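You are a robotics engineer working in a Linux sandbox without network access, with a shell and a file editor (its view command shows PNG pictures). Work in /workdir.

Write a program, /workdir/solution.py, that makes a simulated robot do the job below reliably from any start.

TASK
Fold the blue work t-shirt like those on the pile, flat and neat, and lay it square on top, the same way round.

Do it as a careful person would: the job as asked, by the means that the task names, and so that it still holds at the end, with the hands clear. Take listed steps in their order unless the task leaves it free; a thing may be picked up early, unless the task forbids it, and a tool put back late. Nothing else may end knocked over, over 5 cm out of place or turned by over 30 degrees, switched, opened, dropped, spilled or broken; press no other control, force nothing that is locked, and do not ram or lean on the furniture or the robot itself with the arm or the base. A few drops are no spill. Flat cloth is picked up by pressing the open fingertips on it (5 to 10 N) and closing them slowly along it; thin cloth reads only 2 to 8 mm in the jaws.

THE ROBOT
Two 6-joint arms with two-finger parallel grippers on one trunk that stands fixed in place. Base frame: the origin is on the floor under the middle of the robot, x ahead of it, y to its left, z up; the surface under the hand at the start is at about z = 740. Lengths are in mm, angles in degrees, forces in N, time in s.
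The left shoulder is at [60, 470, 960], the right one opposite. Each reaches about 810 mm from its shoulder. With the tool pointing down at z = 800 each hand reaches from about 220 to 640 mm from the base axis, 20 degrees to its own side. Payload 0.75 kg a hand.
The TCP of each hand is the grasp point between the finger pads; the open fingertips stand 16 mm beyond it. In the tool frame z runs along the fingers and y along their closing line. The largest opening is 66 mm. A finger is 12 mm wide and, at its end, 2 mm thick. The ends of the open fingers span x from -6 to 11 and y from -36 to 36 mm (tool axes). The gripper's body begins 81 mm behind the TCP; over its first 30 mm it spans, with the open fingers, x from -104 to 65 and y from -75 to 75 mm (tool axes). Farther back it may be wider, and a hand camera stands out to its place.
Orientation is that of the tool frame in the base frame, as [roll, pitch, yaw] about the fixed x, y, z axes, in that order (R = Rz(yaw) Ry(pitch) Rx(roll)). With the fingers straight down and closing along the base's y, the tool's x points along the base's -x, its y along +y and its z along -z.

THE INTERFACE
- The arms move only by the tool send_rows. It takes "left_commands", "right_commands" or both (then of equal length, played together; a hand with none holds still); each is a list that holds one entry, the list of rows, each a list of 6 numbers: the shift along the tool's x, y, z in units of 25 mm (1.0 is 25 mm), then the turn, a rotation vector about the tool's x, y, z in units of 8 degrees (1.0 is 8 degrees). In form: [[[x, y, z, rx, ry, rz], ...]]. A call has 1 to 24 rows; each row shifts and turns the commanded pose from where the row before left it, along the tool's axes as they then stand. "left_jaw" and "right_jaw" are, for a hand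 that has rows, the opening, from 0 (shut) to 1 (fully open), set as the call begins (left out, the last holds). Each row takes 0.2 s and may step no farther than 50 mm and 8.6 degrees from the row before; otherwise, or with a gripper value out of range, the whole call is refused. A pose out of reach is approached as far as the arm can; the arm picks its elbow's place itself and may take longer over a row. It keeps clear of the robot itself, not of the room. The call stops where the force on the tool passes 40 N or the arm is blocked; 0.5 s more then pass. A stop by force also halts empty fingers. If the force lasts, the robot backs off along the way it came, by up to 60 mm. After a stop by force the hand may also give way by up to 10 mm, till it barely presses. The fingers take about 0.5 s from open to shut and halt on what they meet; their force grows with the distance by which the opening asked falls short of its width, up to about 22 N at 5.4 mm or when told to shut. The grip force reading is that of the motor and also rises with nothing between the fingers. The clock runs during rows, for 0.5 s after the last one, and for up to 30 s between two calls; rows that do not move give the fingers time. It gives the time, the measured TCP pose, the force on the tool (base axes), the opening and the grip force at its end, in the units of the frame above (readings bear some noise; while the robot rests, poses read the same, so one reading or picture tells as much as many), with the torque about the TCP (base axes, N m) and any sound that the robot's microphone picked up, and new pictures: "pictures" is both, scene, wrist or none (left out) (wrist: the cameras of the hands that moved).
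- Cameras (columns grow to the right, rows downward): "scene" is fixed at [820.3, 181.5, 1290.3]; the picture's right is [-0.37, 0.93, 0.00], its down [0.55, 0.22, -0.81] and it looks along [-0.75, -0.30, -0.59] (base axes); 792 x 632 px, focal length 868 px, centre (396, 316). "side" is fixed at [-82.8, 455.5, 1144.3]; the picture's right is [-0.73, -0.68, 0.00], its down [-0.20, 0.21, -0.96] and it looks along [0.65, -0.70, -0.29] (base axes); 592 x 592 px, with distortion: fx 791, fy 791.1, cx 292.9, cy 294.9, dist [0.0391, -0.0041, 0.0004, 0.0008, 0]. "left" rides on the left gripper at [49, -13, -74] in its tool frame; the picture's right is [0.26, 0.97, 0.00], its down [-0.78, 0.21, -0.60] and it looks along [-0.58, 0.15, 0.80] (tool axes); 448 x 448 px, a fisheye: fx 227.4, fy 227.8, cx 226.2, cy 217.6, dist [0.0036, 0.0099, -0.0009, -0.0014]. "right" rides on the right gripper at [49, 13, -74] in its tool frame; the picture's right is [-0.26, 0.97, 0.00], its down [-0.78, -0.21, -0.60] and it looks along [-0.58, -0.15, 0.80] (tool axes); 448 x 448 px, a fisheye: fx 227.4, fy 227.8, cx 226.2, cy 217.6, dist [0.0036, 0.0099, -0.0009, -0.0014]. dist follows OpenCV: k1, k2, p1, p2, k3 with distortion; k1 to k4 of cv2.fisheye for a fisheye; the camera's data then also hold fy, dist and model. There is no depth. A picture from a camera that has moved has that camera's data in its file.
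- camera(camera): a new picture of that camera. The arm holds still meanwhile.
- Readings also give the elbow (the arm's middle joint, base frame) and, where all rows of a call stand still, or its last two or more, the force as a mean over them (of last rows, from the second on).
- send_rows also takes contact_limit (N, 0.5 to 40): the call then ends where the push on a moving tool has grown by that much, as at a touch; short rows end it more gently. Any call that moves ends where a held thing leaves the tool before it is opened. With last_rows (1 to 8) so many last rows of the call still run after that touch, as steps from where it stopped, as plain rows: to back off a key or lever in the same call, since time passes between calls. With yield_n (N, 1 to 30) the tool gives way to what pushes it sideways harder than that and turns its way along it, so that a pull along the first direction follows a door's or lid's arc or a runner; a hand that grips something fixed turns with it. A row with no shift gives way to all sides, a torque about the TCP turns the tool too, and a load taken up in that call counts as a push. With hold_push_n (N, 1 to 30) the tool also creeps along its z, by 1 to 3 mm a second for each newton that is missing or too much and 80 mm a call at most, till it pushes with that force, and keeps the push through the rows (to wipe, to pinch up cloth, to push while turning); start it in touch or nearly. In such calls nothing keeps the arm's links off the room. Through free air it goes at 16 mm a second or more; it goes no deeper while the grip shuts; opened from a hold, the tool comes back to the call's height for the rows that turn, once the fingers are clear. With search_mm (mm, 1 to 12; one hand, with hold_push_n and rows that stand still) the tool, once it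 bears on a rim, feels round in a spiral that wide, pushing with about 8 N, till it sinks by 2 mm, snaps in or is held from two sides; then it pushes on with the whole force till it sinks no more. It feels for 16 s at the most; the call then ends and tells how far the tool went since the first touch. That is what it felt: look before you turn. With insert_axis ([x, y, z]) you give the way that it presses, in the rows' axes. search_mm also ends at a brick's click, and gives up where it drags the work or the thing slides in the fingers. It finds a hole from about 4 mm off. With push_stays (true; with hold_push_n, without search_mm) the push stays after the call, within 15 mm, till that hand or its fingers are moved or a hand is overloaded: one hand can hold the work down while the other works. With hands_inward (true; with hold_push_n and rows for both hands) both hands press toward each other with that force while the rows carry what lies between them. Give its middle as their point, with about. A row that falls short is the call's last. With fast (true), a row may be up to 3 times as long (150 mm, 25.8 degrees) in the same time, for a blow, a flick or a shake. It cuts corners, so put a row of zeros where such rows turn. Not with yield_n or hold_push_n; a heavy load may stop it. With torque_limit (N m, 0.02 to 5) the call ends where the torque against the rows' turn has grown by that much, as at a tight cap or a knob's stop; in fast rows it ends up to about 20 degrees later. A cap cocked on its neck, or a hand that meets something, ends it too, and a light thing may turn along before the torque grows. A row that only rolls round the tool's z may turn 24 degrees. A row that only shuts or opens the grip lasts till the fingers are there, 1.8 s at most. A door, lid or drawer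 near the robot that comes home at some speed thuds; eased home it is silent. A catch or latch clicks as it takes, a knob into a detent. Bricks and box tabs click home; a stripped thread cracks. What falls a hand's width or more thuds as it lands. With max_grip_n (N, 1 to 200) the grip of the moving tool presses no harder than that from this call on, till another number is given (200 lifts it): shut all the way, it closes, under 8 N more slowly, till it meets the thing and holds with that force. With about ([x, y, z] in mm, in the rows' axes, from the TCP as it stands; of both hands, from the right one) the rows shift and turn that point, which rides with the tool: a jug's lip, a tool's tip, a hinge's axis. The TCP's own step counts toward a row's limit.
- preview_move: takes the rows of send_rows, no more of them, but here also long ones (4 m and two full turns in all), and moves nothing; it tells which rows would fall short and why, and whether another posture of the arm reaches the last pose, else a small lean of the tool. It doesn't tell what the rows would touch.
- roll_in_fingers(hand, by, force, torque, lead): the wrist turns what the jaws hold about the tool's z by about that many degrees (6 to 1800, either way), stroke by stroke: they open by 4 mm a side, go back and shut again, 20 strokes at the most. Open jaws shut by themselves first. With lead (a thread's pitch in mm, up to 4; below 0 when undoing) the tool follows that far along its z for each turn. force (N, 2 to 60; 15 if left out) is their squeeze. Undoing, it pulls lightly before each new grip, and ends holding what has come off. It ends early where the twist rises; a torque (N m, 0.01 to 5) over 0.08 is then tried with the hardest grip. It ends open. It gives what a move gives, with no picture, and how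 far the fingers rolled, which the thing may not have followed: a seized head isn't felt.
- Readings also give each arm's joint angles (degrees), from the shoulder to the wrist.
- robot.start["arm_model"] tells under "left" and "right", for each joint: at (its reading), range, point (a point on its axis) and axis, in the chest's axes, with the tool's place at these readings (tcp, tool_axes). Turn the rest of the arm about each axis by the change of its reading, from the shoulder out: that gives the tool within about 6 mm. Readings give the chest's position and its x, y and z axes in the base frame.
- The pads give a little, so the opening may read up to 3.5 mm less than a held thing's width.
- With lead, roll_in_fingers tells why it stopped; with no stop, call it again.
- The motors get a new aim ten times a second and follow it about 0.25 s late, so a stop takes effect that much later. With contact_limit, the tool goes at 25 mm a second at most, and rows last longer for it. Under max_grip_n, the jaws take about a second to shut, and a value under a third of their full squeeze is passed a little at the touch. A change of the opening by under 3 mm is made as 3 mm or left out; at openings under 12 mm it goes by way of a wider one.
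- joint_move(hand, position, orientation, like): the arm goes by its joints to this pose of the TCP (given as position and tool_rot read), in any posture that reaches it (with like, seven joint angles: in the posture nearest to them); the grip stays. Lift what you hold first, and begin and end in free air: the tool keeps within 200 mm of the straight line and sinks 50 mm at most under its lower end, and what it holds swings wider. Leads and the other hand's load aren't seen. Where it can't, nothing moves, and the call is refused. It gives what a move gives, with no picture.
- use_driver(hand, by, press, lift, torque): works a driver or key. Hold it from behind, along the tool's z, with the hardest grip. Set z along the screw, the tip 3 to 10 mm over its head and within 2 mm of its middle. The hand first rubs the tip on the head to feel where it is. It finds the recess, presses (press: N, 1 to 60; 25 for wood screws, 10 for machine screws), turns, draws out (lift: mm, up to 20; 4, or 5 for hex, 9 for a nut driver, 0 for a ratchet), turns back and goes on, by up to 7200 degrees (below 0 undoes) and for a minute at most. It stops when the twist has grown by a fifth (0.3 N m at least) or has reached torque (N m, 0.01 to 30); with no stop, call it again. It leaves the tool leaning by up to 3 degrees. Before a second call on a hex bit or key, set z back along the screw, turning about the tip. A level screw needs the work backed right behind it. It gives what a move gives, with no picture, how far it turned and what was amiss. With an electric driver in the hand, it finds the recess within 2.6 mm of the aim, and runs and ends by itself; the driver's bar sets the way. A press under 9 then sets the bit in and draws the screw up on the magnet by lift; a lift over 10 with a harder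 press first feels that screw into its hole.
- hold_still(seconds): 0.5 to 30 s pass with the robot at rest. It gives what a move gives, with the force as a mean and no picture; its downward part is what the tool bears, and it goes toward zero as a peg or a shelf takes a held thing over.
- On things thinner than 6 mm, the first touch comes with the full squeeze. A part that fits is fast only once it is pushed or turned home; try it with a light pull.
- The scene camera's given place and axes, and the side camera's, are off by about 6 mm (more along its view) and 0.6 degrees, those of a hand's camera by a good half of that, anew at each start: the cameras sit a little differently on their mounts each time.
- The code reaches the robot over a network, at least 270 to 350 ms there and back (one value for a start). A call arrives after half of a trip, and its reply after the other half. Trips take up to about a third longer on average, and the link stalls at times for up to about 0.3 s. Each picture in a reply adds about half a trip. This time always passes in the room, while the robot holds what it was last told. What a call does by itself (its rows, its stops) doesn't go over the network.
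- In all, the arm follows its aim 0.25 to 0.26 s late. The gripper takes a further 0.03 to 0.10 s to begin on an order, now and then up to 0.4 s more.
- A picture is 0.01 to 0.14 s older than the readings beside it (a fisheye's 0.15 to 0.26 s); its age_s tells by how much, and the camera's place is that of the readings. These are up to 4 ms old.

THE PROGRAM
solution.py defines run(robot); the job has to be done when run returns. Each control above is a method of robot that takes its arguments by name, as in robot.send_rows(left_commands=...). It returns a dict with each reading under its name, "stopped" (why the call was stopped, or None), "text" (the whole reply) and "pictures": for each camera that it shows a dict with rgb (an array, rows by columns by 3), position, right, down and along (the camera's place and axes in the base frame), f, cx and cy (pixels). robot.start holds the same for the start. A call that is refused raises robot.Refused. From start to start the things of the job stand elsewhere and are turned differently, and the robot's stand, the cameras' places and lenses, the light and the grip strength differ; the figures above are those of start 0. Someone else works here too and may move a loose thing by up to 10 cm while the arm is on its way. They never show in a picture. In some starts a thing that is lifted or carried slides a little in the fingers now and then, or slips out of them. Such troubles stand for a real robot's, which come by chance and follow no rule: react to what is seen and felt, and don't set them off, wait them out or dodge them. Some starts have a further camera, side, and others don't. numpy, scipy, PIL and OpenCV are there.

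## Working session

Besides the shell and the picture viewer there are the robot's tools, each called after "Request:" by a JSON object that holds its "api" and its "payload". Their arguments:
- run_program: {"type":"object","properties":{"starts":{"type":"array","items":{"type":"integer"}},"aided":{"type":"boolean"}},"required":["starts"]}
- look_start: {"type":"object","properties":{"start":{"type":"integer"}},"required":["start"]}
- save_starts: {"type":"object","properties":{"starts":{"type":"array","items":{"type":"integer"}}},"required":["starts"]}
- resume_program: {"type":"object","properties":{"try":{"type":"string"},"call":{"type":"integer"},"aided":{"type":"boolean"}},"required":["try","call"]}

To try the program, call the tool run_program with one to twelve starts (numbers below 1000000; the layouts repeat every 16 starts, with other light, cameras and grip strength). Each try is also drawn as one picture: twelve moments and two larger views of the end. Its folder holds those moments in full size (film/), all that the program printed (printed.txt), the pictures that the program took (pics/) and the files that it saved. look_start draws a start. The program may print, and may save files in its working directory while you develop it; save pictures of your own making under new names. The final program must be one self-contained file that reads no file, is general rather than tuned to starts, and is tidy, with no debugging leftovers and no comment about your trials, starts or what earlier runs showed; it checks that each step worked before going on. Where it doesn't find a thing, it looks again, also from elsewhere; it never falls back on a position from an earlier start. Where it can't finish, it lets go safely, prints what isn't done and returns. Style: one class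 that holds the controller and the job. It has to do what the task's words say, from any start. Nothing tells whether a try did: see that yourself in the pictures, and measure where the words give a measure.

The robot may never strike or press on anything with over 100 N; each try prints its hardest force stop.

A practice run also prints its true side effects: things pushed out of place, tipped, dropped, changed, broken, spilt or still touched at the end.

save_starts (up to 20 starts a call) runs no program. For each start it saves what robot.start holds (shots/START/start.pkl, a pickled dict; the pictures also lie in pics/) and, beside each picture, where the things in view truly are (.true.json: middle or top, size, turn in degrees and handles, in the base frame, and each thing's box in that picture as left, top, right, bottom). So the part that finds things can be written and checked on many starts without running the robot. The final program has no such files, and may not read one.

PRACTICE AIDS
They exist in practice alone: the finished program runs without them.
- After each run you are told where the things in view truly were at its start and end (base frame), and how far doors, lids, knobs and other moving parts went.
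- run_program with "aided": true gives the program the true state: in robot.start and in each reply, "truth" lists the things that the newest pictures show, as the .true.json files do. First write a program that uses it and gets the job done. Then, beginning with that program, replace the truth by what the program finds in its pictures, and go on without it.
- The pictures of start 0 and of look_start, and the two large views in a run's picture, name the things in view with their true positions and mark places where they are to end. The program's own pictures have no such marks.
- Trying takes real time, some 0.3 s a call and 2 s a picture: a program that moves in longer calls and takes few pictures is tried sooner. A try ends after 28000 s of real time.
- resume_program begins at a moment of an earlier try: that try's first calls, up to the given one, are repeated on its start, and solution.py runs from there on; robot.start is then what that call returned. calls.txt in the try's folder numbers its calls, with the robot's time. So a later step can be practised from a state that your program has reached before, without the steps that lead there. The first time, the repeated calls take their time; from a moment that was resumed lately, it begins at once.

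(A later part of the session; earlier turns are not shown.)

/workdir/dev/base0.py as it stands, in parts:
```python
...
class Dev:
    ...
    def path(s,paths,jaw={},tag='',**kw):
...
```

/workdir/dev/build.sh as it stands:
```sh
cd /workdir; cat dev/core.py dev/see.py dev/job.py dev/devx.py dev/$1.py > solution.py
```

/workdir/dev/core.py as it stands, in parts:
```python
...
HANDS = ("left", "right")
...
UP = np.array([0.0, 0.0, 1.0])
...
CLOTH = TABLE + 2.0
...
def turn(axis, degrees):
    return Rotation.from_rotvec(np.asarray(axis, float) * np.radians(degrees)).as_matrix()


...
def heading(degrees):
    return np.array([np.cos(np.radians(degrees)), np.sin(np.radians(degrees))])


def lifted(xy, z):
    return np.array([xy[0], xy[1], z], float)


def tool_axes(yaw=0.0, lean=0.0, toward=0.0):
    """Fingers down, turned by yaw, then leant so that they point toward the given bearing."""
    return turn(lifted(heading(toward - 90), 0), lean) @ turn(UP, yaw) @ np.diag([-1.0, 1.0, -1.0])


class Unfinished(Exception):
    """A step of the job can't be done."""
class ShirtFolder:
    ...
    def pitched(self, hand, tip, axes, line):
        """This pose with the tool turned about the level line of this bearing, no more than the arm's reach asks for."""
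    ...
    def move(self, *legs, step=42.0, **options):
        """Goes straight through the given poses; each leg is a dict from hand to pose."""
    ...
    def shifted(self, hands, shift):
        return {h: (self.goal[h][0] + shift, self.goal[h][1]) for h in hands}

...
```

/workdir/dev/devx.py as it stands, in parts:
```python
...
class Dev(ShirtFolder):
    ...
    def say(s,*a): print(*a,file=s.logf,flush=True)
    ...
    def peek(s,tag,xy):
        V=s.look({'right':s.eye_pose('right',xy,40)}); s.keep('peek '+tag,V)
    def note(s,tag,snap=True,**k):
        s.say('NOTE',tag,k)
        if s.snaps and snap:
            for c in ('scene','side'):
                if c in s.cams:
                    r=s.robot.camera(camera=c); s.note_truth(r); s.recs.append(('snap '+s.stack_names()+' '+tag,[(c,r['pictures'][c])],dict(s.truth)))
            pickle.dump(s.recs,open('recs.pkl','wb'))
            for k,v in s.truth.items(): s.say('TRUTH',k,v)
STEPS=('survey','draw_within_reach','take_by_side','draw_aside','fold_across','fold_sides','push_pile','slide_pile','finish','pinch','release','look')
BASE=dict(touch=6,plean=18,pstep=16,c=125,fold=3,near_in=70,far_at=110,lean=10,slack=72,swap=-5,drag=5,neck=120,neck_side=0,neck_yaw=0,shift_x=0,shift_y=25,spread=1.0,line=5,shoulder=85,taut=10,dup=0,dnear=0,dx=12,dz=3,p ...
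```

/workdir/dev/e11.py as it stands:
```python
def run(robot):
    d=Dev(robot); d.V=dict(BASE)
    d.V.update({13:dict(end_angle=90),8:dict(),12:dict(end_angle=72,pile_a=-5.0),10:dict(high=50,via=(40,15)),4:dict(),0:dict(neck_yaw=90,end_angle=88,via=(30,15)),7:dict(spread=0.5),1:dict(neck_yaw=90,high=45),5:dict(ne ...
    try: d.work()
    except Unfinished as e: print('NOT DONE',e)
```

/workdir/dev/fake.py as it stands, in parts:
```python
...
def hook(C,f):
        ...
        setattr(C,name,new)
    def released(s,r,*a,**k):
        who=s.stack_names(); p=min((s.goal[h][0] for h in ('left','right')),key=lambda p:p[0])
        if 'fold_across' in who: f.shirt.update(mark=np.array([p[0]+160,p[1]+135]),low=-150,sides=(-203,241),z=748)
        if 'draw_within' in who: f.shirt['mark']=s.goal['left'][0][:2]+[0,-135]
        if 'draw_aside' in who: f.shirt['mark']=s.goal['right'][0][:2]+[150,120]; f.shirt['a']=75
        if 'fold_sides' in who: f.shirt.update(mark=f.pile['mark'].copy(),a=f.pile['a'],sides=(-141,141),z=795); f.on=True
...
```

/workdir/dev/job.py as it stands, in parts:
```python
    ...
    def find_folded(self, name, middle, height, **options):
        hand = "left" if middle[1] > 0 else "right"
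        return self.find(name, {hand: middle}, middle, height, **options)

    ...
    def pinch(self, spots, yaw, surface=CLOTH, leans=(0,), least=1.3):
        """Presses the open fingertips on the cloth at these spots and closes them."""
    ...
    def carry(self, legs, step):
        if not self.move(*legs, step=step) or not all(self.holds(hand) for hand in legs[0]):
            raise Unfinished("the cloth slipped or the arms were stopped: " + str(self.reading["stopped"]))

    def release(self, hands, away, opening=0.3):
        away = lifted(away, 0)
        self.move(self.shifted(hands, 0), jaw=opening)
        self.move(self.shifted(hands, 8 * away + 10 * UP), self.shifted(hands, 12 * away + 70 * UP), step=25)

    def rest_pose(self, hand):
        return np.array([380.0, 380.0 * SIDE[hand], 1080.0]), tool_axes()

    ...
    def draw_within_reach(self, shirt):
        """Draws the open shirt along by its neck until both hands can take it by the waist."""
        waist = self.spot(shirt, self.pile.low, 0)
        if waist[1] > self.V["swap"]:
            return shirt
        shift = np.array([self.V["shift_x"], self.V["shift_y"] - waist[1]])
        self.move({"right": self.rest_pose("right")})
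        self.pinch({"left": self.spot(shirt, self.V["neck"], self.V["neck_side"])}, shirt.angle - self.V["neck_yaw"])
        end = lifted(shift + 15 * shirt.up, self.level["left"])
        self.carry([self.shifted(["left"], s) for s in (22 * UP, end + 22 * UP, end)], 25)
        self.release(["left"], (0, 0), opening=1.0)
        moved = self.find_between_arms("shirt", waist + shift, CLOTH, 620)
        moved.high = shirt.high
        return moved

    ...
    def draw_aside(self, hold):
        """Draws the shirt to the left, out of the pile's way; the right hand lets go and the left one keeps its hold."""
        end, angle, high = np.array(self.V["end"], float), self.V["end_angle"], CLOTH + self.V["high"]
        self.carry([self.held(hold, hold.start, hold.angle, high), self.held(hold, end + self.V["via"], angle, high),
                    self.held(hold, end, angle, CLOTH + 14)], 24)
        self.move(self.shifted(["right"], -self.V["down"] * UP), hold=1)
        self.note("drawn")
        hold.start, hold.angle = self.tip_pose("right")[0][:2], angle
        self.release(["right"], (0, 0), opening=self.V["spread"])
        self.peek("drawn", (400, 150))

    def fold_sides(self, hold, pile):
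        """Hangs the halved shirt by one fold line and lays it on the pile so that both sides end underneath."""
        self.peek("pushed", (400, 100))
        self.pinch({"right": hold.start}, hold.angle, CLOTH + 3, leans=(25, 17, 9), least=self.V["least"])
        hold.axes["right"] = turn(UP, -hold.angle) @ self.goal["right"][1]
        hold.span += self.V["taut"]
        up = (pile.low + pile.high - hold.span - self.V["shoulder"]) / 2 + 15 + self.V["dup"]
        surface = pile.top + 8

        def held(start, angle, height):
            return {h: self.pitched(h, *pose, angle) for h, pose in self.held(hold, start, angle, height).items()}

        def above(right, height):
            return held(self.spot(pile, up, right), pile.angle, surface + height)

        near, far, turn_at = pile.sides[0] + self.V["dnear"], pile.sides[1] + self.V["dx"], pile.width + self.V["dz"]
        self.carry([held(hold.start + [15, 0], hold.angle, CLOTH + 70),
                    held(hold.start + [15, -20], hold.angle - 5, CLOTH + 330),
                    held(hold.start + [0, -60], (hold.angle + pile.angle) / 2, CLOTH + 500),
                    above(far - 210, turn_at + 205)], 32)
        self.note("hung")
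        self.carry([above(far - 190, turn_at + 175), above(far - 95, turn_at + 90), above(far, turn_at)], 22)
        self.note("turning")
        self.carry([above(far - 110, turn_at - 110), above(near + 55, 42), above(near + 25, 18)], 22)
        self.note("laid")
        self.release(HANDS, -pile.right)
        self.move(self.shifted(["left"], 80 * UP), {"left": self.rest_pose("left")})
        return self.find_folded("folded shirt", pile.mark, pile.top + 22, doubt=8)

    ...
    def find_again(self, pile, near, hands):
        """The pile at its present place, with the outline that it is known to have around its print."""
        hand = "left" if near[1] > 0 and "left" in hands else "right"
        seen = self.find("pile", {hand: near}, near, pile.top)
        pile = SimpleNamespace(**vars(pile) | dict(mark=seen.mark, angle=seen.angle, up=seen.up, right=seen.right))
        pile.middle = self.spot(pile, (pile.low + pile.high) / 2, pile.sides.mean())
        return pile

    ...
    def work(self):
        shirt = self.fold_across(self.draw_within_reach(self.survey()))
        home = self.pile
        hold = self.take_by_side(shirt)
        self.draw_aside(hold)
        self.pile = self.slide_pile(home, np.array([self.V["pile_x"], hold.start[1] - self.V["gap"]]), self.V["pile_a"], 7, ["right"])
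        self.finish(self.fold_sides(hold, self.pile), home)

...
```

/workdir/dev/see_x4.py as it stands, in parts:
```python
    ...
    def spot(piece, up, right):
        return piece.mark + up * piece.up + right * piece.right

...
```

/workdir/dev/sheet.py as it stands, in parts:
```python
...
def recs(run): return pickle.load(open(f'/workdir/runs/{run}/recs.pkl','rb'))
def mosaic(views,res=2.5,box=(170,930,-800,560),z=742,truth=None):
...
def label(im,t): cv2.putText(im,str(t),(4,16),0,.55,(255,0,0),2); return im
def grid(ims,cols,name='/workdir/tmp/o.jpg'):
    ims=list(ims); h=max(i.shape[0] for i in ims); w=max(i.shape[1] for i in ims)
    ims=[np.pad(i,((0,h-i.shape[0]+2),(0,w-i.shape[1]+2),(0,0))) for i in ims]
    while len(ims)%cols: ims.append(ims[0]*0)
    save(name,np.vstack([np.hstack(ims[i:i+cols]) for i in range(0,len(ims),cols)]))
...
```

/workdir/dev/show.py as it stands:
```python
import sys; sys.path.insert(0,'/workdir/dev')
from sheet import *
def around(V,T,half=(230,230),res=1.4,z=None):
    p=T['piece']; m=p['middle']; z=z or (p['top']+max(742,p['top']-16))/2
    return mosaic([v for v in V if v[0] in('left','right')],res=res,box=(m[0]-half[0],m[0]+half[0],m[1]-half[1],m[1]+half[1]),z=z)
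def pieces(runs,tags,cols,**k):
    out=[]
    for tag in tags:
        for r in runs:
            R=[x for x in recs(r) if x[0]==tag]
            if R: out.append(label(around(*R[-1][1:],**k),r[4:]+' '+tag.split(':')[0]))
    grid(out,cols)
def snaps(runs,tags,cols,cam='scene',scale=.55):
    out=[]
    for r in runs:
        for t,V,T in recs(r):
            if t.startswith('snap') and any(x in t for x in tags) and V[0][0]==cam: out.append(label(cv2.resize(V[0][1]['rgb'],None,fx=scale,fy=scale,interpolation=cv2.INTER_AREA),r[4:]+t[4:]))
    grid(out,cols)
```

View /workdir/tmp/o.jpg

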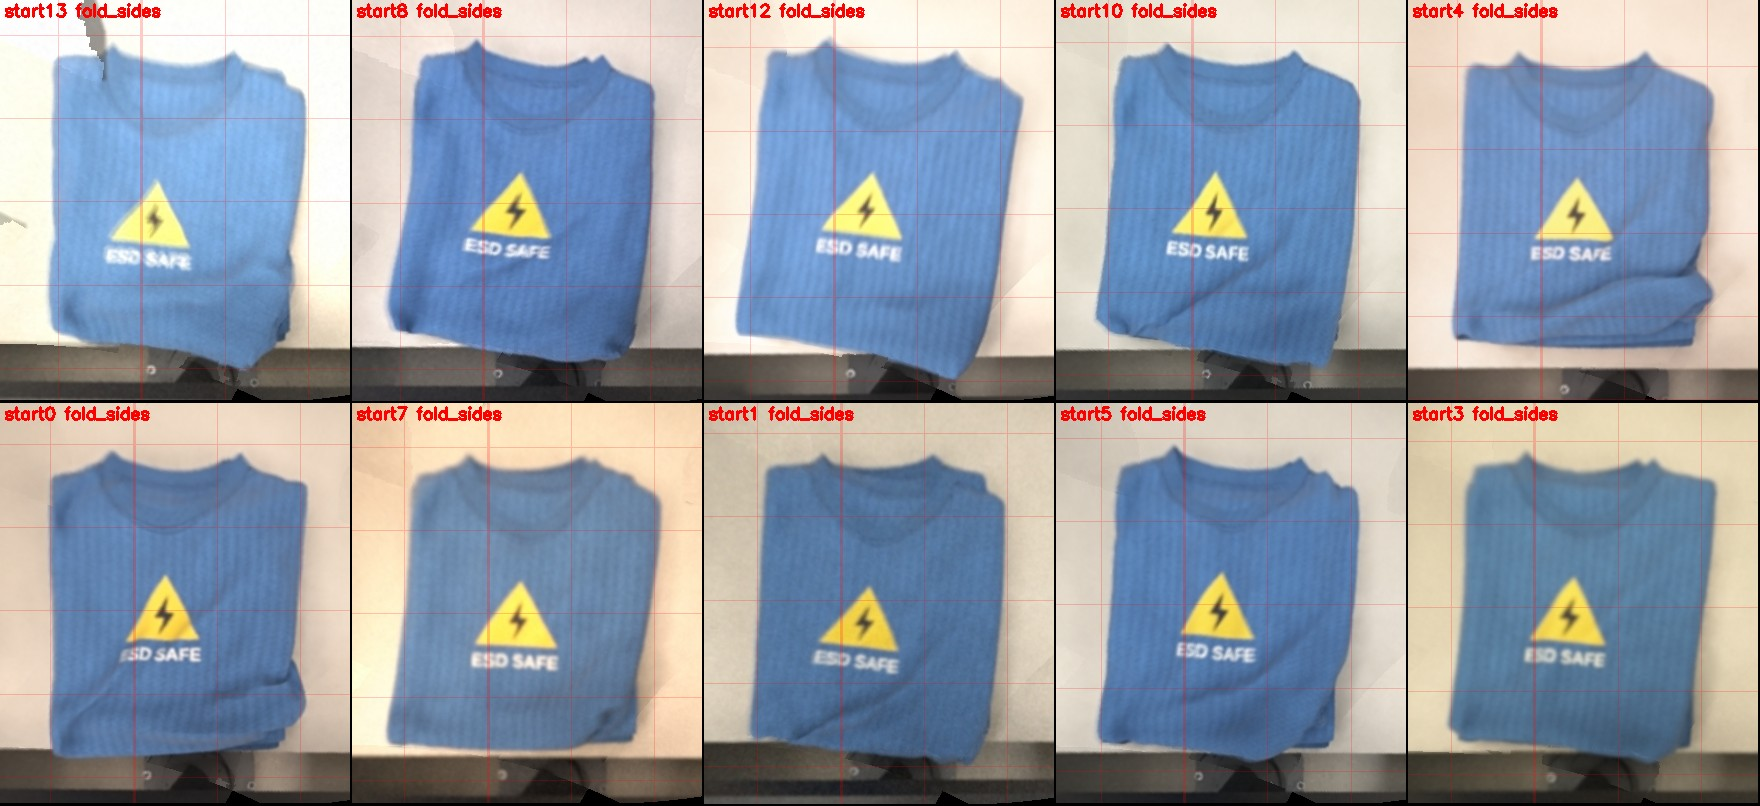

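```bash
cd /workdir; cat dev/sheet.py | head -40; python3 -c "
import sys; sys.path.insert(0,'dev')
from show import *
out=[]
for tag in ('peek drawn','peek pushed'):
  for n in (13,8,12,10,4,7):
    t,V,T=[x for x in recs('017_start%d'%n) if x[0]==tag][0]
    out.append(label(mosaic(V,res=2.0,box=(180,760,-120,470),z=748),'%d %s'%(n,tag)))
grid(out,6)
"
```

```text
import sys; sys.path.insert(0,'/workdir/dev')
from vis import *
def recs(run): return pickle.load(open(f'/workdir/runs/{run}/recs.pkl','rb'))
def mosaic(views,res=2.5,box=(170,930,-800,560),z=742,truth=None):
    acc=0; wt=0
    x0,x1,y0,y1=box
    xs=np.arange(x1,x0,-res); ys=np.arange(y1,y0,-res)
    P=np.stack([*np.meshgrid(xs,ys,indexing='ij'),np.full((len(xs),len(ys)),z)],-1)
    for n,c in views:
        u,v,ok=project(c,P); h,w=c['rgb'].shape[:2]
        ok&=(u>2)&(v>2)&(u<w-3)&(v<h-3)
        if c.get('model')=='fisheye': ok&=np.hypot(u-c['cx'],v-c['cy'])<236
        im=cv2.remap(c['rgb'],u.astype('f4'),v.astype('f4'),cv2.INTER_LINEAR).astype('f4')
        dark=((c['rgb'].max(2)<75)&(c['rgb'][...,2].astype(int)-c['rgb'][...,0]<22)).astype('u1'); dark=cv2.dilate(cv2.morphologyEx(dark,cv2.MORPH_OPEN,np.ones((3,3))),np.ones((7,7)))
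        dk=cv2.remap(dark,u.astype('f4'),v.astype('f4'),cv2.INTER_NEAREST)
        d=P-c['position']; s=(-d[...,2]/np.linalg.norm(d,axis=-1))**14*(1 if n in('left','right') else .02)*ok*np.where(dk,1e-7,1)
        acc=acc+im*s[...,None]; wt=wt+s
    im=(acc/(wt[...,None]+1e-30)).astype('u1'); o=im.copy()
    for x in range(200,1000,100): r=int((x1-x)/res); cv2.line(o,(0,r),(len(ys),r),(255,0,0),1)
    for y in range(-800,700,100): q=int((y1-y)/res); cv2.line(o,(q,0),(q,len(xs)),(255,0,0),1+(y==0))
    im=cv2.addWeighted(im,.8,o,.2,0)
    if truth:
        for p in truth['own_corners']+[truth['neck']]: cv2.circle(im,(int((y1-p[1])/res),int((x1-p[0])/res)),3,(255,0,255),-1)
    return im
def label(im,t): cv2.putText(im,str(t),(4,16),0,.55,(255,0,0),2); return im
def grid(ims,cols,name='/workdir/tmp/o.jpg'):
    ims=list(ims); h=max(i.shape[0] for i in ims); w=max(i.shape[1] for i in ims)
    ims=[np.pad(i,((0,h-i.shape[0]+2),(0,w-i.shape[1]+2),(0,0))) for i in ims]
    while len(ims)%cols: ims.append(ims[0]*0)
    save(name,np.vstack([np.hstack(ims[i:i+cols]) for i in range(0,len(ims),cols)]))
def tops(runs,tags,cols=3,**k):
    out=[]
    for r in runs:
        for t,V,T in recs(r):
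            if t in tags: out.append(label(mosaic(V,truth=T,**k),r[4:]+' '+t))
    grid(out,cols)
```

View /workdir/tmp/o.jpg

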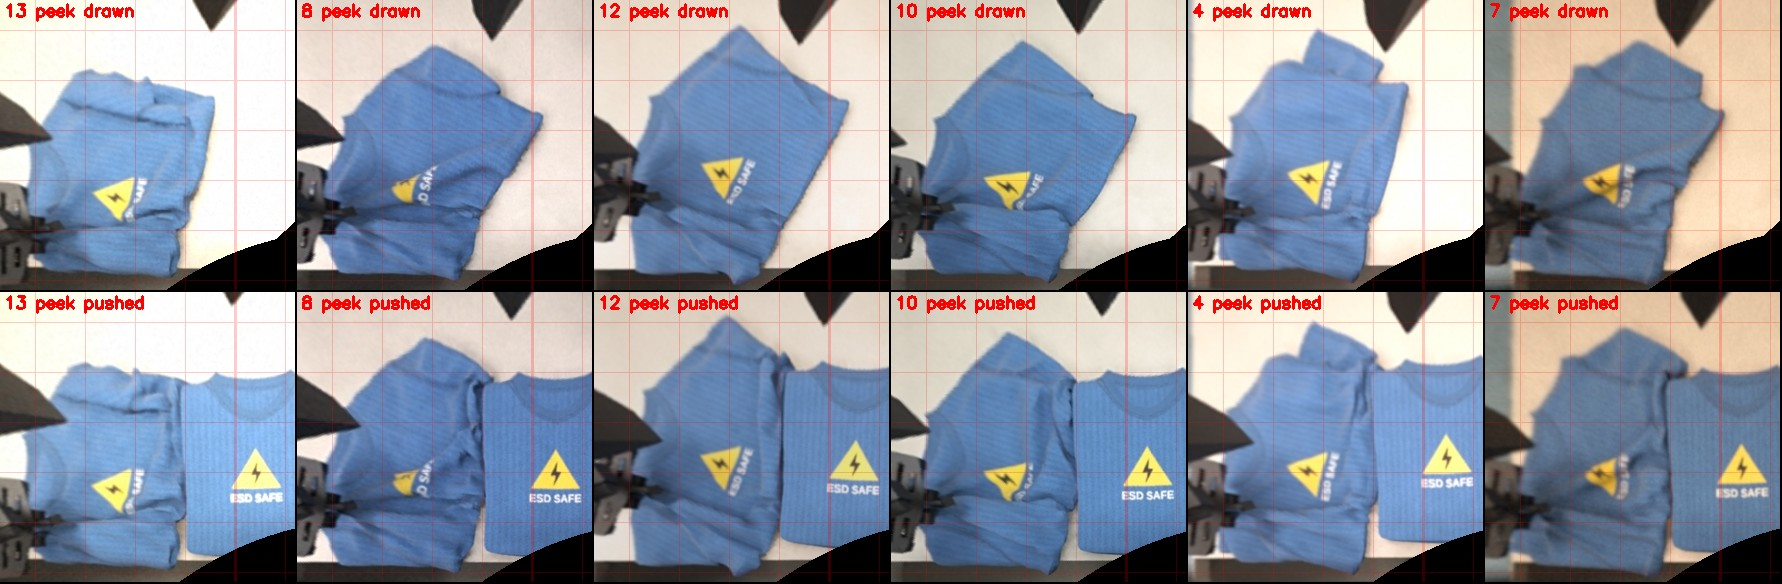

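```bash
cd /workdir; cat > dev/tab.py <<'EOF'
import sys,re,ast,numpy as np,glob
np.set_printoptions(precision=0,suppress=True,linewidth=200)
def nums(s): return np.array([float(x) for x in re.findall(r'-?\d+\.?\d*',s)])
for run in sys.argv[2:]:
    L=[l.rstrip() for l in open(f'/workdir/runs/{sys.argv[1]}_start{run}/log.txt',errors='ignore')]
    i=[k for k,l in enumerate(L) if l.startswith('FOUND fold_sides')]
    if not i: print(run,'no fold'); continue
    i=i[0]; T={l.split()[1]:ast.literal_eval(l[l.index('{'):]) for l in L[i+1:i+4] if l.startswith('TRUTH')}
    S=[l for l in L[:i] if l.startswith('FOUND slide_pile')][-1]; m=nums(S.split('mark=')[1])
    def tips(step): return [(l.split()[3],nums(l.split('tip=')[1].split('lean')[0]),float(l.split(' w=')[1].split()[0])) for l in L if l.startswith(step+' ') and 'tip=' in l]
    F=tips('fold_sides'); f=nums(L[i].split('mark=')[1])
    print(f"{run:>3} pile seen mark={m[:2]} ang={m[3]} tri={m[4]}", 'true',T['upper']['centre'][:2],T['upper']['yaw']+90,T['lower']['centre'][:2],T['lower']['yaw']+90) if T else print(run)
    print('    w cross',[x[2] for x in tips('fold_across')[-2:]],'drag',[x[2] for x in tips('draw_aside')[:2]],'lay',[x[2] for x in F[:2]],'turn',[x[1][:3] for x in F[2:4]],'end',[x[1][:3] for x in F[4:6]])
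    if T:
        c=np.array(T['upper']['centre'][:2]); a=np.radians(T['upper']['yaw']+90); R=np.array([[np.cos(a),np.sin(a)],[np.sin(a),-np.cos(a)]])
        print('    corners(up,right)',[(R@(np.array(p[:2])-c)) for p in T['shirt']['corners']],'neck',R@(np.array(T['shirt'].get('neck',[0,0])[:2])-c),'topz',T['shirt']['top_z'],'| mark-pile',f[:2]-m[:2],'ang',f[3],'tri',f[4],'L,W',f[9:11])
EOF
python3 dev/tab.py 017 13 8 12 10 4 0 7 1 5 3 | sed 's/array//g'; python3 -c "
import sys; sys.path.insert(0,'dev')
from show import *
snaps(['017_start%d'%n for n in (4,8,13)],['fold_sides hung','fold_sides turning','fold_sides laid'],3,cam='side',scale=.7)
"
```

```text
 13 pile seen mark=[388. -42.] ang=-1.2 tri=0.7 true [415.0, -37.0] 2.0 [408.0, -43.0] -1.0
    w cross [4.2, 3.3] drag [9.2, 6.8] lay [8.6, 5.3] turn [([ 497., -175., 1053.]), ([ 259., -187., 1056.])] end [([508.,  59., 794.]), ([270.,  75., 798.])]
    corners(up,right) [([117., 155.]), ([ 150., -140.]), ([-165., -136.]), ([-207.,   84.])] neck [155.   2.] topz 828.0 | mark-pile [-14.  28.] ang -4.0 tri -7.0 L,W [355. 291.]
  8 pile seen mark=[387. -48.] ang=-3.2 tri=-0.3 true [417.0, -48.0] 0.0 [410.0, -56.0] -2.0
    w cross [4.4, 3.2] drag [6.4, 6.4] lay [6.0, 6.4] turn [([ 486., -176., 1056.]), ([ 248., -186., 1059.])] end [([514.,  50., 792.]), ([272.,  74., 801.])]
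    corners(up,right) [([124., 158.]), ([ 158., -120.]), ([-166., -138.]), ([-197.,  115.])] neck [157.  16.] topz 828.0 | mark-pile [-2. 10.] ang -7.2 tri -8.4 L,W [362. 293.]
 12 pile seen mark=[403. -49.] ang=-5.0 tri=-3.1 true [428.0, -46.0] -3.0 [421.0, -48.0] -6.0
    w cross [4.2, 3.4] drag [6.2, 5.9] lay [5.3, 6.2] turn [([ 487., -172., 1058.]), ([ 254., -186., 1058.])] end [([536.,  47., 801.]), ([286.,  72., 799.])]
    corners(up,right) [([120., 172.]), ([ 148., -136.]), ([-176., -139.]), ([-215.,  110.])] neck [156.   9.] topz 820.0 | mark-pile [-3. 11.] ang -7.8 tri -8.9 L,W [366. 301.]
 10 pile seen mark=[393. -44.] ang=-2.2 tri=1.1 true [418.0, -42.0] 1.0 [411.0, -51.0] -1.0
    w cross [4.3, 3.0] drag [6.2, 6.7] lay [5.8, 7.7] turn [([ 492., -171., 1049.]), ([ 258., -185., 1058.])] end [([514.,  57., 790.]), ([277.,  74., 801.])]
    corners(up,right) [([120., 162.]), ([ 155., -123.]), ([-164., -136.]), ([-205.,  115.])] neck [159.   8.] topz 825.0 | mark-pile [-1. 18.] ang -5.2 tri -5.0 L,W [361. 292.]
  4 pile seen mark=[417. -49.] ang=-1.2 tri=1.9 true [437.0, -49.0] 2.0 [430.0, -56.0] -1.0
    w cross [4.3, 3.4] drag [6.1, 7.3] lay [5.8, 6.8] turn [([ 514., -161., 1044.]), ([ 284., -192., 1059.])] end [([539.,  57., 796.]), ([299.,  66., 799.])]
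    corners(up,right) [([-159.,  127.]), ([126., 164.]), ([ 156., -128.]), ([-167., -144.])] neck [158.   7.] topz 840.0 | mark-pile [-1.  6.] ang -2.4 tri -1.9 L,W [350. 293.]
  0 pile seen mark=[387. -45.] ang=1.2 tri=2.0 true [410.0, -42.0] 2.0 [402.0, -43.0] 0.0
    w cross [3.9, 4.7] drag [6.0, 7.0] lay [6.0, 5.7] turn [([ 507., -168., 1053.]), ([ 252., -196., 1052.])] end [([508.,  64., 788.]), ([258.,  66., 790.])]
    corners(up,right) [([-144.,  151.]), ([127., 165.]), ([ 146., -136.]), ([-182., -128.])] neck [155.  11.] topz 834.0 | mark-pile [4. 9.] ang 0.4 tri -0.4 L,W [356. 295.]
  7 pile seen mark=[398. -44.] ang=-1.0 tri=0.5 true [427.0, -44.0] 1.0 [419.0, -49.0] 0.0
    w cross [4.5, 3.6] drag [6.8, 6.2] lay [6.5, 6.6] turn [([ 496., -164., 1060.]), ([ 269., -186., 1055.])] end [([517.,  60., 793.]), ([281.,  71., 798.])]
    corners(up,right) [([116., 165.]), ([ 140., -125.]), ([-176., -147.]), ([-171.,   95.])] neck [145.  11.] topz 843.0 | mark-pile [-12.   8.] ang -7.2 tri -4.0 L,W [356. 289.]
  1 pile seen mark=[388. -43.] ang=-0.4 tri=0.8 true [413.0, -44.0] 1.0 [406.0, -50.0] 0.0
    w cross [3.0, 5.5] drag [5.7, 4.6] lay [5.3, 7.0] turn [([ 496., -172., 1057.]), ([ 256., -188., 1060.])] end [([507.,  62., 792.]), ([268.,  69., 801.])]
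    corners(up,right) [([100., 159.]), ([ 139., -131.]), ([-178., -143.]), ([-216.,  104.])] neck [137.   9.] topz 818.0 | mark-pile [-20.  16.] ang -4.0 tri -8.5 L,W [355. 287.]
  5 pile seen mark=[384. -50.] ang=-2.4 tri=-1.5 true [418.0, -52.0] -1.0 [412.0, -56.0] -3.0
    w cross [4.0, 5.0] drag [7.8, 6.5] lay [7.1, 5.9] turn [([ 484., -170., 1055.]), ([ 239., -190., 1056.])] end [([515.,  52., 790.]), ([261.,  69., 795.])]
    corners(up,right) [([130., 156.]), ([ 152., -128.]), ([-176., -134.]), ([-153.,  126.])] neck [158.   8.] topz 834.0 | mark-pile [3. 9.] ang -4.8 tri -4.9 L,W [356. 288.]
  3 pile seen mark=[388. -50.] ang=-2.8 tri=-0.2 true [415.0, -48.0] 0.0 [408.0, -62.0] -2.0
    w cross [4.0, 4.7] drag [6.1, 6.7] lay [5.2, 7.9] turn [([ 488., -177., 1055.]), ([ 252., -191., 1055.])] end [([510.,  44., 792.]), ([272.,  66., 796.])]
    corners(up,right) [([121., 167.]), ([ 149., -120.]), ([-171., -137.]), ([-182.,  117.])] neck [150.  14.] topz 834.0 | mark-pile [-4.  7.] ang -6.4 tri -4.5 L,W [349. 285.]
```

View /workdir/tmp/o.jpg

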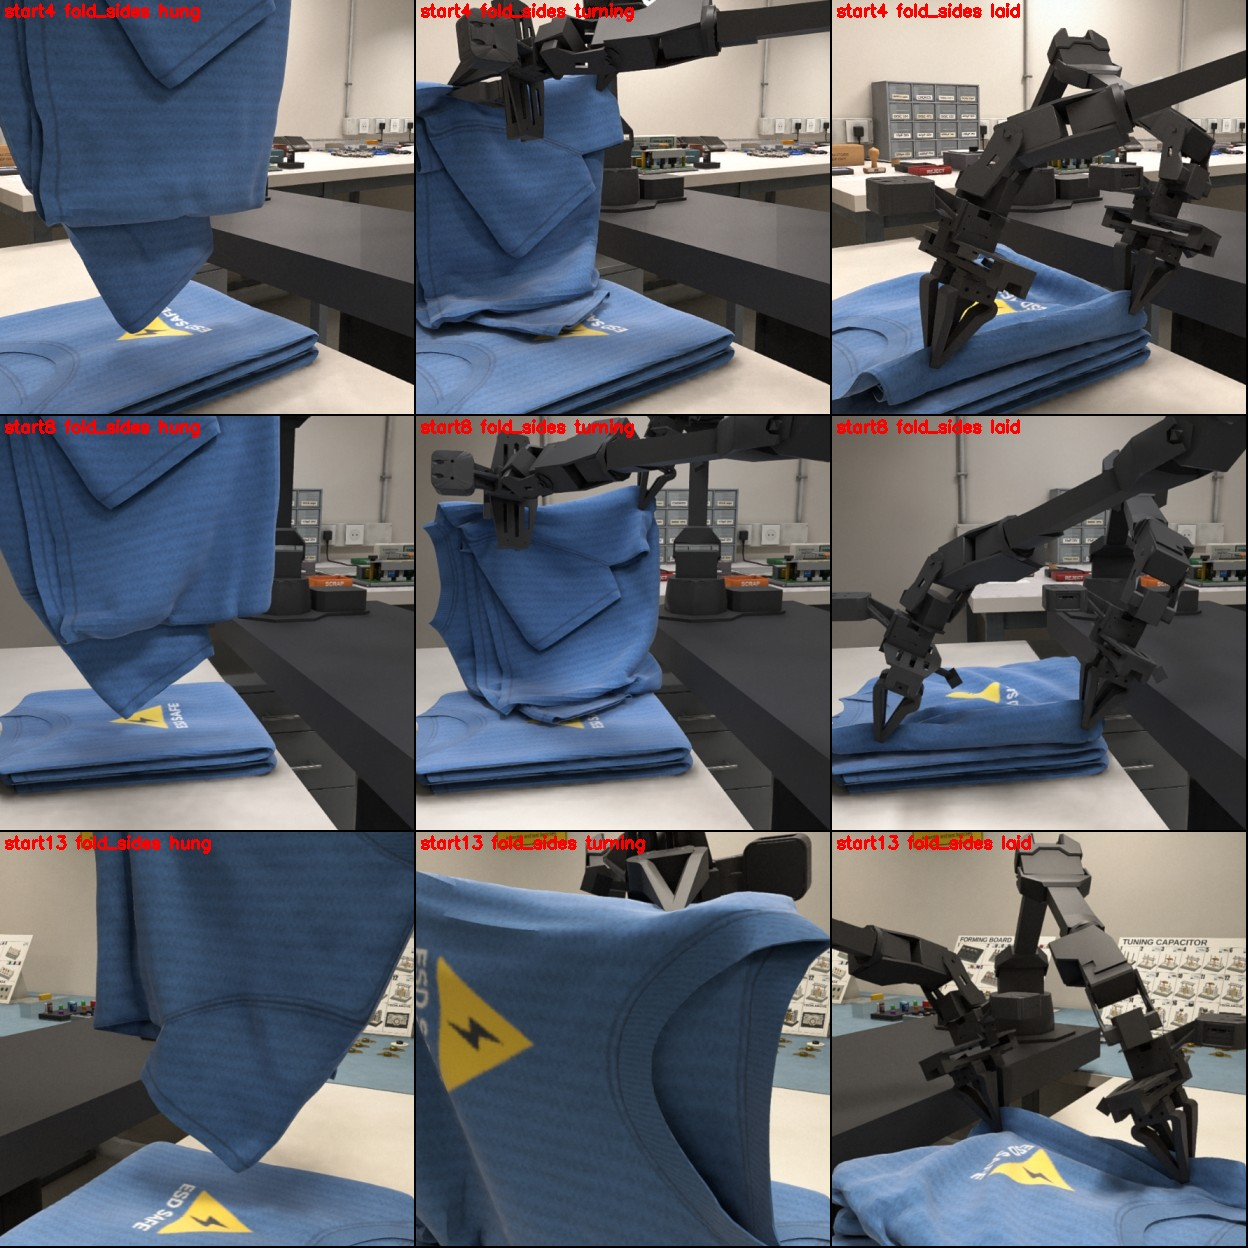

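```bash
cd /workdir; python3 -c "
import sys; sys.path.insert(0,'dev')
from show import *
out=[]
for n in (13,8,12,10,4,0,7,1,5,3):
    t,V,T=[x for x in recs('017_start%d'%n) if x[0]=='fold_across:halved shirt'][0]
    im=mosaic(V,res=1.9,box=(160,790,-170,330),z=746)
    for p in T['shirt']['own_corners']: cv2.circle(im,(int((330-p[1])/1.9),int((790-p[0])/1.9)),4,(255,0,255),-1)
    out.append(label(im,n))
grid(out,5)
"; for n in 13 8 12 10 4 0 7 1 5 3; do grep -a -E "^FOUND (draw_within|fold_across)" runs/017_start$n/log.txt | cut -c7-140 | sed "s/^/$n /; s/draw_within_reach:shirt/PRE/; s/fold_across:halved shirt/H/"; done
```

```text
13 H mark=[422.3  43.8] top=748.8 ang=92.8 tri=94.8 low=-147 high=205 sides=[-201.   219.4] L=352 W=420 mid=[430.1
8 H mark=[416.2  48.1] top=750.5 ang=93.4 tri=95.5 low=-155 high=211 sides=[-200.5  249.6] L=366 W=450 mid=[439. 
12 H mark=[422.5  46.7] top=747.1 ang=92.6 tri=95.0 low=-162 high=210 sides=[-208.8  232.3] L=372 W=441 mid=[433.1
10 H mark=[416.1  54.4] top=748.7 ang=93.0 tri=97.9 low=-156 high=208 sides=[-201.6  240.3] L=364 W=442 mid=[434. 
4 PRE mark=[449.5 195.2] top=746.4 ang=92.6 tri=93.7 low=-485 high=197 sides=[-211.7  177.1] L=682 W=389 mid=[438.7 
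4 H mark=[424.   40.1] top=749.0 ang=95.0 tri=92.6 low=-146 high=203 sides=[-211.3  248.2] L=349 W=459 mid=[439.9
0 PRE mark=[449.1 220.3] top=742.3 ang=93.6 tri=88.1 low=-482 high=185 sides=[-225.7  192. ] L=668 W=418 mid=[441.6 
0 H mark=[438.8  40.1] top=748.1 ang=90.4 tri=88.7 low=-156 high=205 sides=[-222.5  242.4] L=361 W=465 mid=[448.5
7 PRE mark=[450.8 192. ] top=746.5 ang=91.8 tri=82.2 low=-488 high=201 sides=[-217.2  172.8] L=689 W=390 mid=[433.1 
7 H mark=[423.7  36.9] top=747.1 ang=92.4 tri=89.8 low=-139 high=206 sides=[-211.5  266.3] L=345 W=478 mid=[449.6
1 PRE mark=[446.5 213.9] top=742.7 ang=92.6 tri=89.2 low=-481 high=181 sides=[-224.9  196. ] L=661 W=421 mid=[438.9 
1 H mark=[439.7  28.5] top=748.0 ang=88.8 tri=88.3 low=-147 high=205 sides=[-223.3  253. ] L=352 W=476 mid=[455.2
5 PRE mark=[440.  194.8] top=746.0 ang=92.6 tri=81.8 low=-487 high=207 sides=[-223.9  176.5] L=693 W=400 mid=[422.6 
5 H mark=[426.1  45.2] top=748.7 ang=93.0 tri=91.4 low=-160 high=203 sides=[-222.3  264.2] L=363 W=487 mid=[445.9
3 PRE mark=[452.3 189.4] top=746.0 ang=92.2 tri=83.3 low=-484 high=202 sides=[-218.7  170.4] L=687 W=389 mid=[433.6 
3 H mark=[418.7  50.8] top=748.4 ang=96.4 tri=93.9 low=-145 high=204 sides=[-210.6  257.4] L=349 W=468 mid=[438.7
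```

View /workdir/tmp/o.jpg

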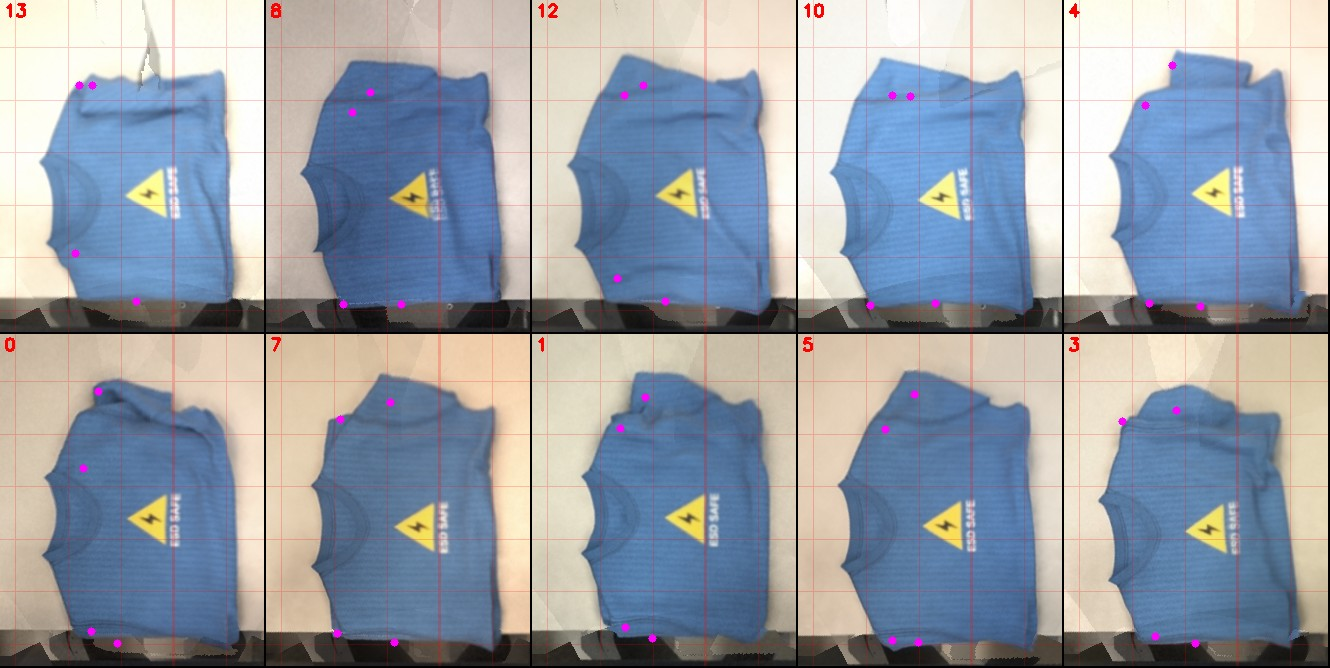

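```bash
cd /workdir; python3 - <<'EOF'
j=open('dev/job.py').read()
j=j.replace("""        if waist[1] > self.V["swap"]:
            return shirt
        shift = np.array([self.V["shift_x"], self.V["shift_y"] - waist[1]])""","""        shift = np.array([self.V["shift_x"], max(self.V["shift_y"] - waist[1], 40)])""")
j=j.replace("""        self.peek("drawn", (400, 150))
""","").replace("""        self.peek("pushed", (400, 100))
""","").replace("""        self.note("drawn")
""","")
j=j.replace("""        pile = SimpleNamespace(**vars(pile) | dict(mark=seen.mark, angle=seen.angle, up=seen.up, right=seen.right))
""","""        angle = seen.tri + pile.angle - pile.tri
        pile = SimpleNamespace(**vars(pile) | dict(mark=seen.mark, angle=angle, tri=seen.tri, up=heading(angle), right=heading(angle - 90)))
""")
open('dev/job.py','w').write(j)
d=open('dev/devx.py').read()
d=d.replace("neck_yaw=0","neck_yaw=90").replace("end=(283,138),via=(15,0),end_angle=80","end=(283,155),via=(15,0),end_angle=84")
open('dev/devx.py','w').write(d)
EOF
cat > dev/e12.py <<'EOF'
LAYS=dict(base={},drag=dict(slope=1.45),roll=dict(ry=35,rh=-35),dip=dict(dip=45),tilt=dict(rh=25,tilt=25),taut=dict(taut=28),rolltaut=dict(ry=25,rh=-15,slope=1.3,taut=18))
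class Ex(Dev):
    def fold_sides(self, hold, pile):
        self.pinch({"right": hold.start}, hold.angle, CLOTH + 3, leans=(25, 17, 9), least=self.V["least"])
        hold.axes["right"] = turn(UP, -hold.angle) @ self.goal["right"][1]
        span0=hold.span; surface = pile.top + 8
        names=list(LAYS); k=self.V['first']; names=names[k:]+names[:k]
        for n,name in enumerate(names):
            P=dict(slope=1.05,ry=0,rh=0,dip=0,tilt=0,taut=10)|LAYS[name]
            hold.span=span0+P['taut']
            up = (pile.low + pile.high - hold.span - self.V["shoulder"]) / 2 + 19
            def held(start, angle, height):
                return {h: self.pitched(h, *pose, angle) for h, pose in self.held(hold, start, angle, height).items()}
            def above(right, height, ry=0, rh=0):
                p=self.held(hold,self.spot(pile, up, right), pile.angle, surface + height)
                p['right']=(p['right'][0]+lifted(pile.right*(ry+7),rh),p['right'][1]); p['left']=(p['left'][0]-lifted(pile.right*7,0),p['left'][1])
                return {h: self.pitched(h, *pose, pile.angle) for h, pose in p.items()}
            near, far, turn_at = pile.sides[0], pile.sides[1] + 10, pile.width + 3
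            s=P['slope']; ry,rh,t=P['ry'],P['rh'],P['tilt']
            top=above(max(far - 200*s,near-5), turn_at + 205,0,t)
            if n==0: self.carry([held(hold.start + [15, 0], hold.angle, CLOTH + 70), held(hold.start + [15, -20], hold.angle - 5, CLOTH + 330), held(hold.start + [0, -60], (hold.angle + pile.angle) / 2, CLOTH + 500), top], 32)
            else: self.carry([above(near+40,80),above(near+120,300),top],35)
            self.carry([above(far - 175*s, turn_at + 175,0,t), above(far - 90*s, turn_at + 90,ry/2,(t+rh)/2), above(far, turn_at,ry,rh)]+([above(far, turn_at-P['dip'],ry,rh)] if P['dip'] else []), 22)
            if n<1 or 'side' in self.cams: self.cams,keep={'side'}&self.cams or {'scene'},self.cams; self.note("turning "+name); self.cams=keep
            self.carry([above(far - 110, turn_at - 110-P['dip']/3,ry/2,rh/2), above(near + 55, 42), above(near + 25, 18)], 22)
            self.cams,keep={'scene'},self.cams; self.note("laid "+name); self.cams=keep
        self.release(HANDS, -pile.right)
        self.move(self.shifted(["left"], 80 * UP), {"left": self.rest_pose("left")})
        f=self.find_folded("folded shirt", pile.mark, pile.top + 22, doubt=8); self.note('released')
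        for u,r in ((pile.low+45,pile.sides[1]-45),(pile.low+110,pile.sides[1]-40)):
            p=lambda z:{'right':(lifted(self.spot(pile,u,r),z+self.level['right']),tool_axes(20))}
            self.move(p(pile.top+110),jaw=0.7); self.move(p(pile.top+8),step=16,hold=1); self.move(p(pile.top+90),step=30)
        self.find_folded("patted shirt", pile.mark, pile.top + 22, doubt=8); self.note('patted')
        raise Unfinished('end')
def run(robot):
    d=Ex(robot); d.V=dict(BASE); k=[13,8,12,4,0,7,1,5].index(d.lay); d.V['first']=k%7
    if d.lay in (13,4,7,1): d.V.update(near_in=42,far_at=100,slack=55)
    else: d.V.update(slack=58)
    d.say('V',d.V)
    try: d.work()
    except Unfinished as e: print('NOT DONE',e)
EOF
sh dev/build.sh e12; python3 dev/fake.py 13; grep -a -v -E "^(TRUTH|STATE|cal)" tmp/f/log.txt | grep -a -E "^fold_sides |^fold_across " | sed -E 's/ +/ /g; s/F=.*//' | cut -c1-150 | head -22; grep -a -h -E "^fold_across " runs/017_start{0,1,4,8}/log.txt | sed -E 's/ +/ /g; s/g=.*//' | grep -a -E " 250| 24[0-9]\.| 25[0-9]\."
```

```text
NOT DONE end
calls 86 clock 248
fold_across #24 t=49.1 l tip=[ 580.5 250. 1113.7] err=[ 0. -0. -0.] lean=27 
fold_across #24 t=49.1 r tip=[ 262. 250. 1113.7] err=[-0. -0. 0.] lean=76 
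fold_across #26 t=54.3 r tip=[262. -98.7 758. ] err=[-0. -0. 0.] lean=18 
fold_across #26 t=54.3 l tip=[561. -77.3 765.6] err=[-19.5 21.4 7.6] lean=54 
fold_sides #58 t=133.2 l tip=[ 517.4 28.4 1269.6] err=[-0. -0. 0.] lean=76 
fold_sides #58 t=133.2 r tip=[ 259.4 17.2 1273.6] err=[ 0. -0. 0.] lean=53 
fold_sides #59 t=136.9 l tip=[ 501.5 -162.1 1061.5] err=[-13.6 19.5 -3.1] lean=77 
fold_sides #59 t=136.9 r tip=[ 257.1 -192.8 1068.6] err=[ 0. -0. 0.] lean=25 
fold_sides #61 t=141.5 l tip=[518.1 91. 792. ] err=[-0. 0. 0.] lean=25 
fold_sides #61 t=141.5 r tip=[260. 79.7 796. ] err=[-0. -0. 0.] lean=25 
fold_sides #63 t=146.0 l tip=[ 518.3 108.4 1269.6] err=[-0. -0. 0.] lean=66 
fold_sides #63 t=146.0 r tip=[ 260.2 97.2 1273.6] err=[ 0. -0. 0.] lean=66 
fold_sides #64 t=150.4 l tip=[ 501.5 -162.1 1061.5] err=[-13.6 19.5 -3.1] lean=77 
fold_sides #64 t=150.4 r tip=[ 257.1 -192.8 1068.6] err=[ 0. -0. 0.] lean=25 
fold_sides #65 t=155.1 l tip=[518.1 91. 792. ] err=[-0. 0. 0.] lean=25 
fold_sides #65 t=155.1 r tip=[260. 79.7 796. ] err=[-0. -0. 0.] lean=25 
fold_sides #67 t=159.1 l tip=[ 517.4 28.4 1269.6] err=[-0. -0. 0.] lean=76 
fold_sides #67 t=159.1 r tip=[ 259.4 17.2 1273.6] err=[ 0. -0. 0.] lean=53 
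fold_sides #68 t=163.4 l tip=[ 501.5 -162.1 1061.5] err=[-13.6 19.5 -3.1] lean=77 
fold_sides #68 t=163.4 r tip=[ 256.7 -227.8 1033.6] err=[ 0. -0. 0.] lean=25 
fold_sides #69 t=168.0 l tip=[518.1 91. 792. ] err=[-0. 0. 0.] lean=25 
fold_sides #69 t=168.0 r tip=[260. 79.7 796. ] err=[-0. -0. 0.] lean=25 
fold_across #29 t=68.8 l tip=[ 604.9 250.1 1103.7] err=[ 1.8 0.1 -13.8] lean=32 F=[ 3. -1.9 -1.4] w=4.9 
fold_across #29 t=68.8 r tip=[ 271.3 248.8 1112.4] err=[ 9.3 -1.2 -5. ] lean=75 F=[-3.4 -9.4 -1.9] w=4.4 
fold_across #27 t=67.0 l tip=[ 605.5 246.1 1100.4] err=[ 2.2 -3.9 -12.8] lean=32 F=[10.7 -5.8 3.9] w=5.5 
fold_across #27 t=67.0 r tip=[ 274.1 246.4 1103.3] err=[12.1 -3.6 -9.9] lean=74 F=[ -3.2 -13.2 -2.7] w=3.2 
fold_across #28 t=67.9 l tip=[ 588.4 250.6 1102.4] err=[ 2.6 0.6 -11.8] lean=28 F=[ 9.5 -3.9 2.1] w=3.4 
fold_across #28 t=67.9 r tip=[ 264.4 248.4 1106.8] err=[ 2.4 -1.6 -7.4] lean=74 F=[ -3.4 -11.6 -3.3] w=4.6 
fold_across #15 t=38.7 l tip=[ 578.7 250.3 1102.1] err=[ 1.8 0.3 -11.7] lean=29 F=[12. -4.7 5.5] w=3.2 
fold_across #15 t=38.7 r tip=[ 263.7 249.7 1108.1] err=[ 1.7 -0.3 -5.6] lean=74 F=[ -4.1 -11.4 -1.4] w=5.6 
```

```bash
cd /workdir; sed -i 's/slack=55/slack=60/; s/slack=58/slack=62/' dev/e12.py; sh dev/build.sh e12
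```

```text
(no output)
```

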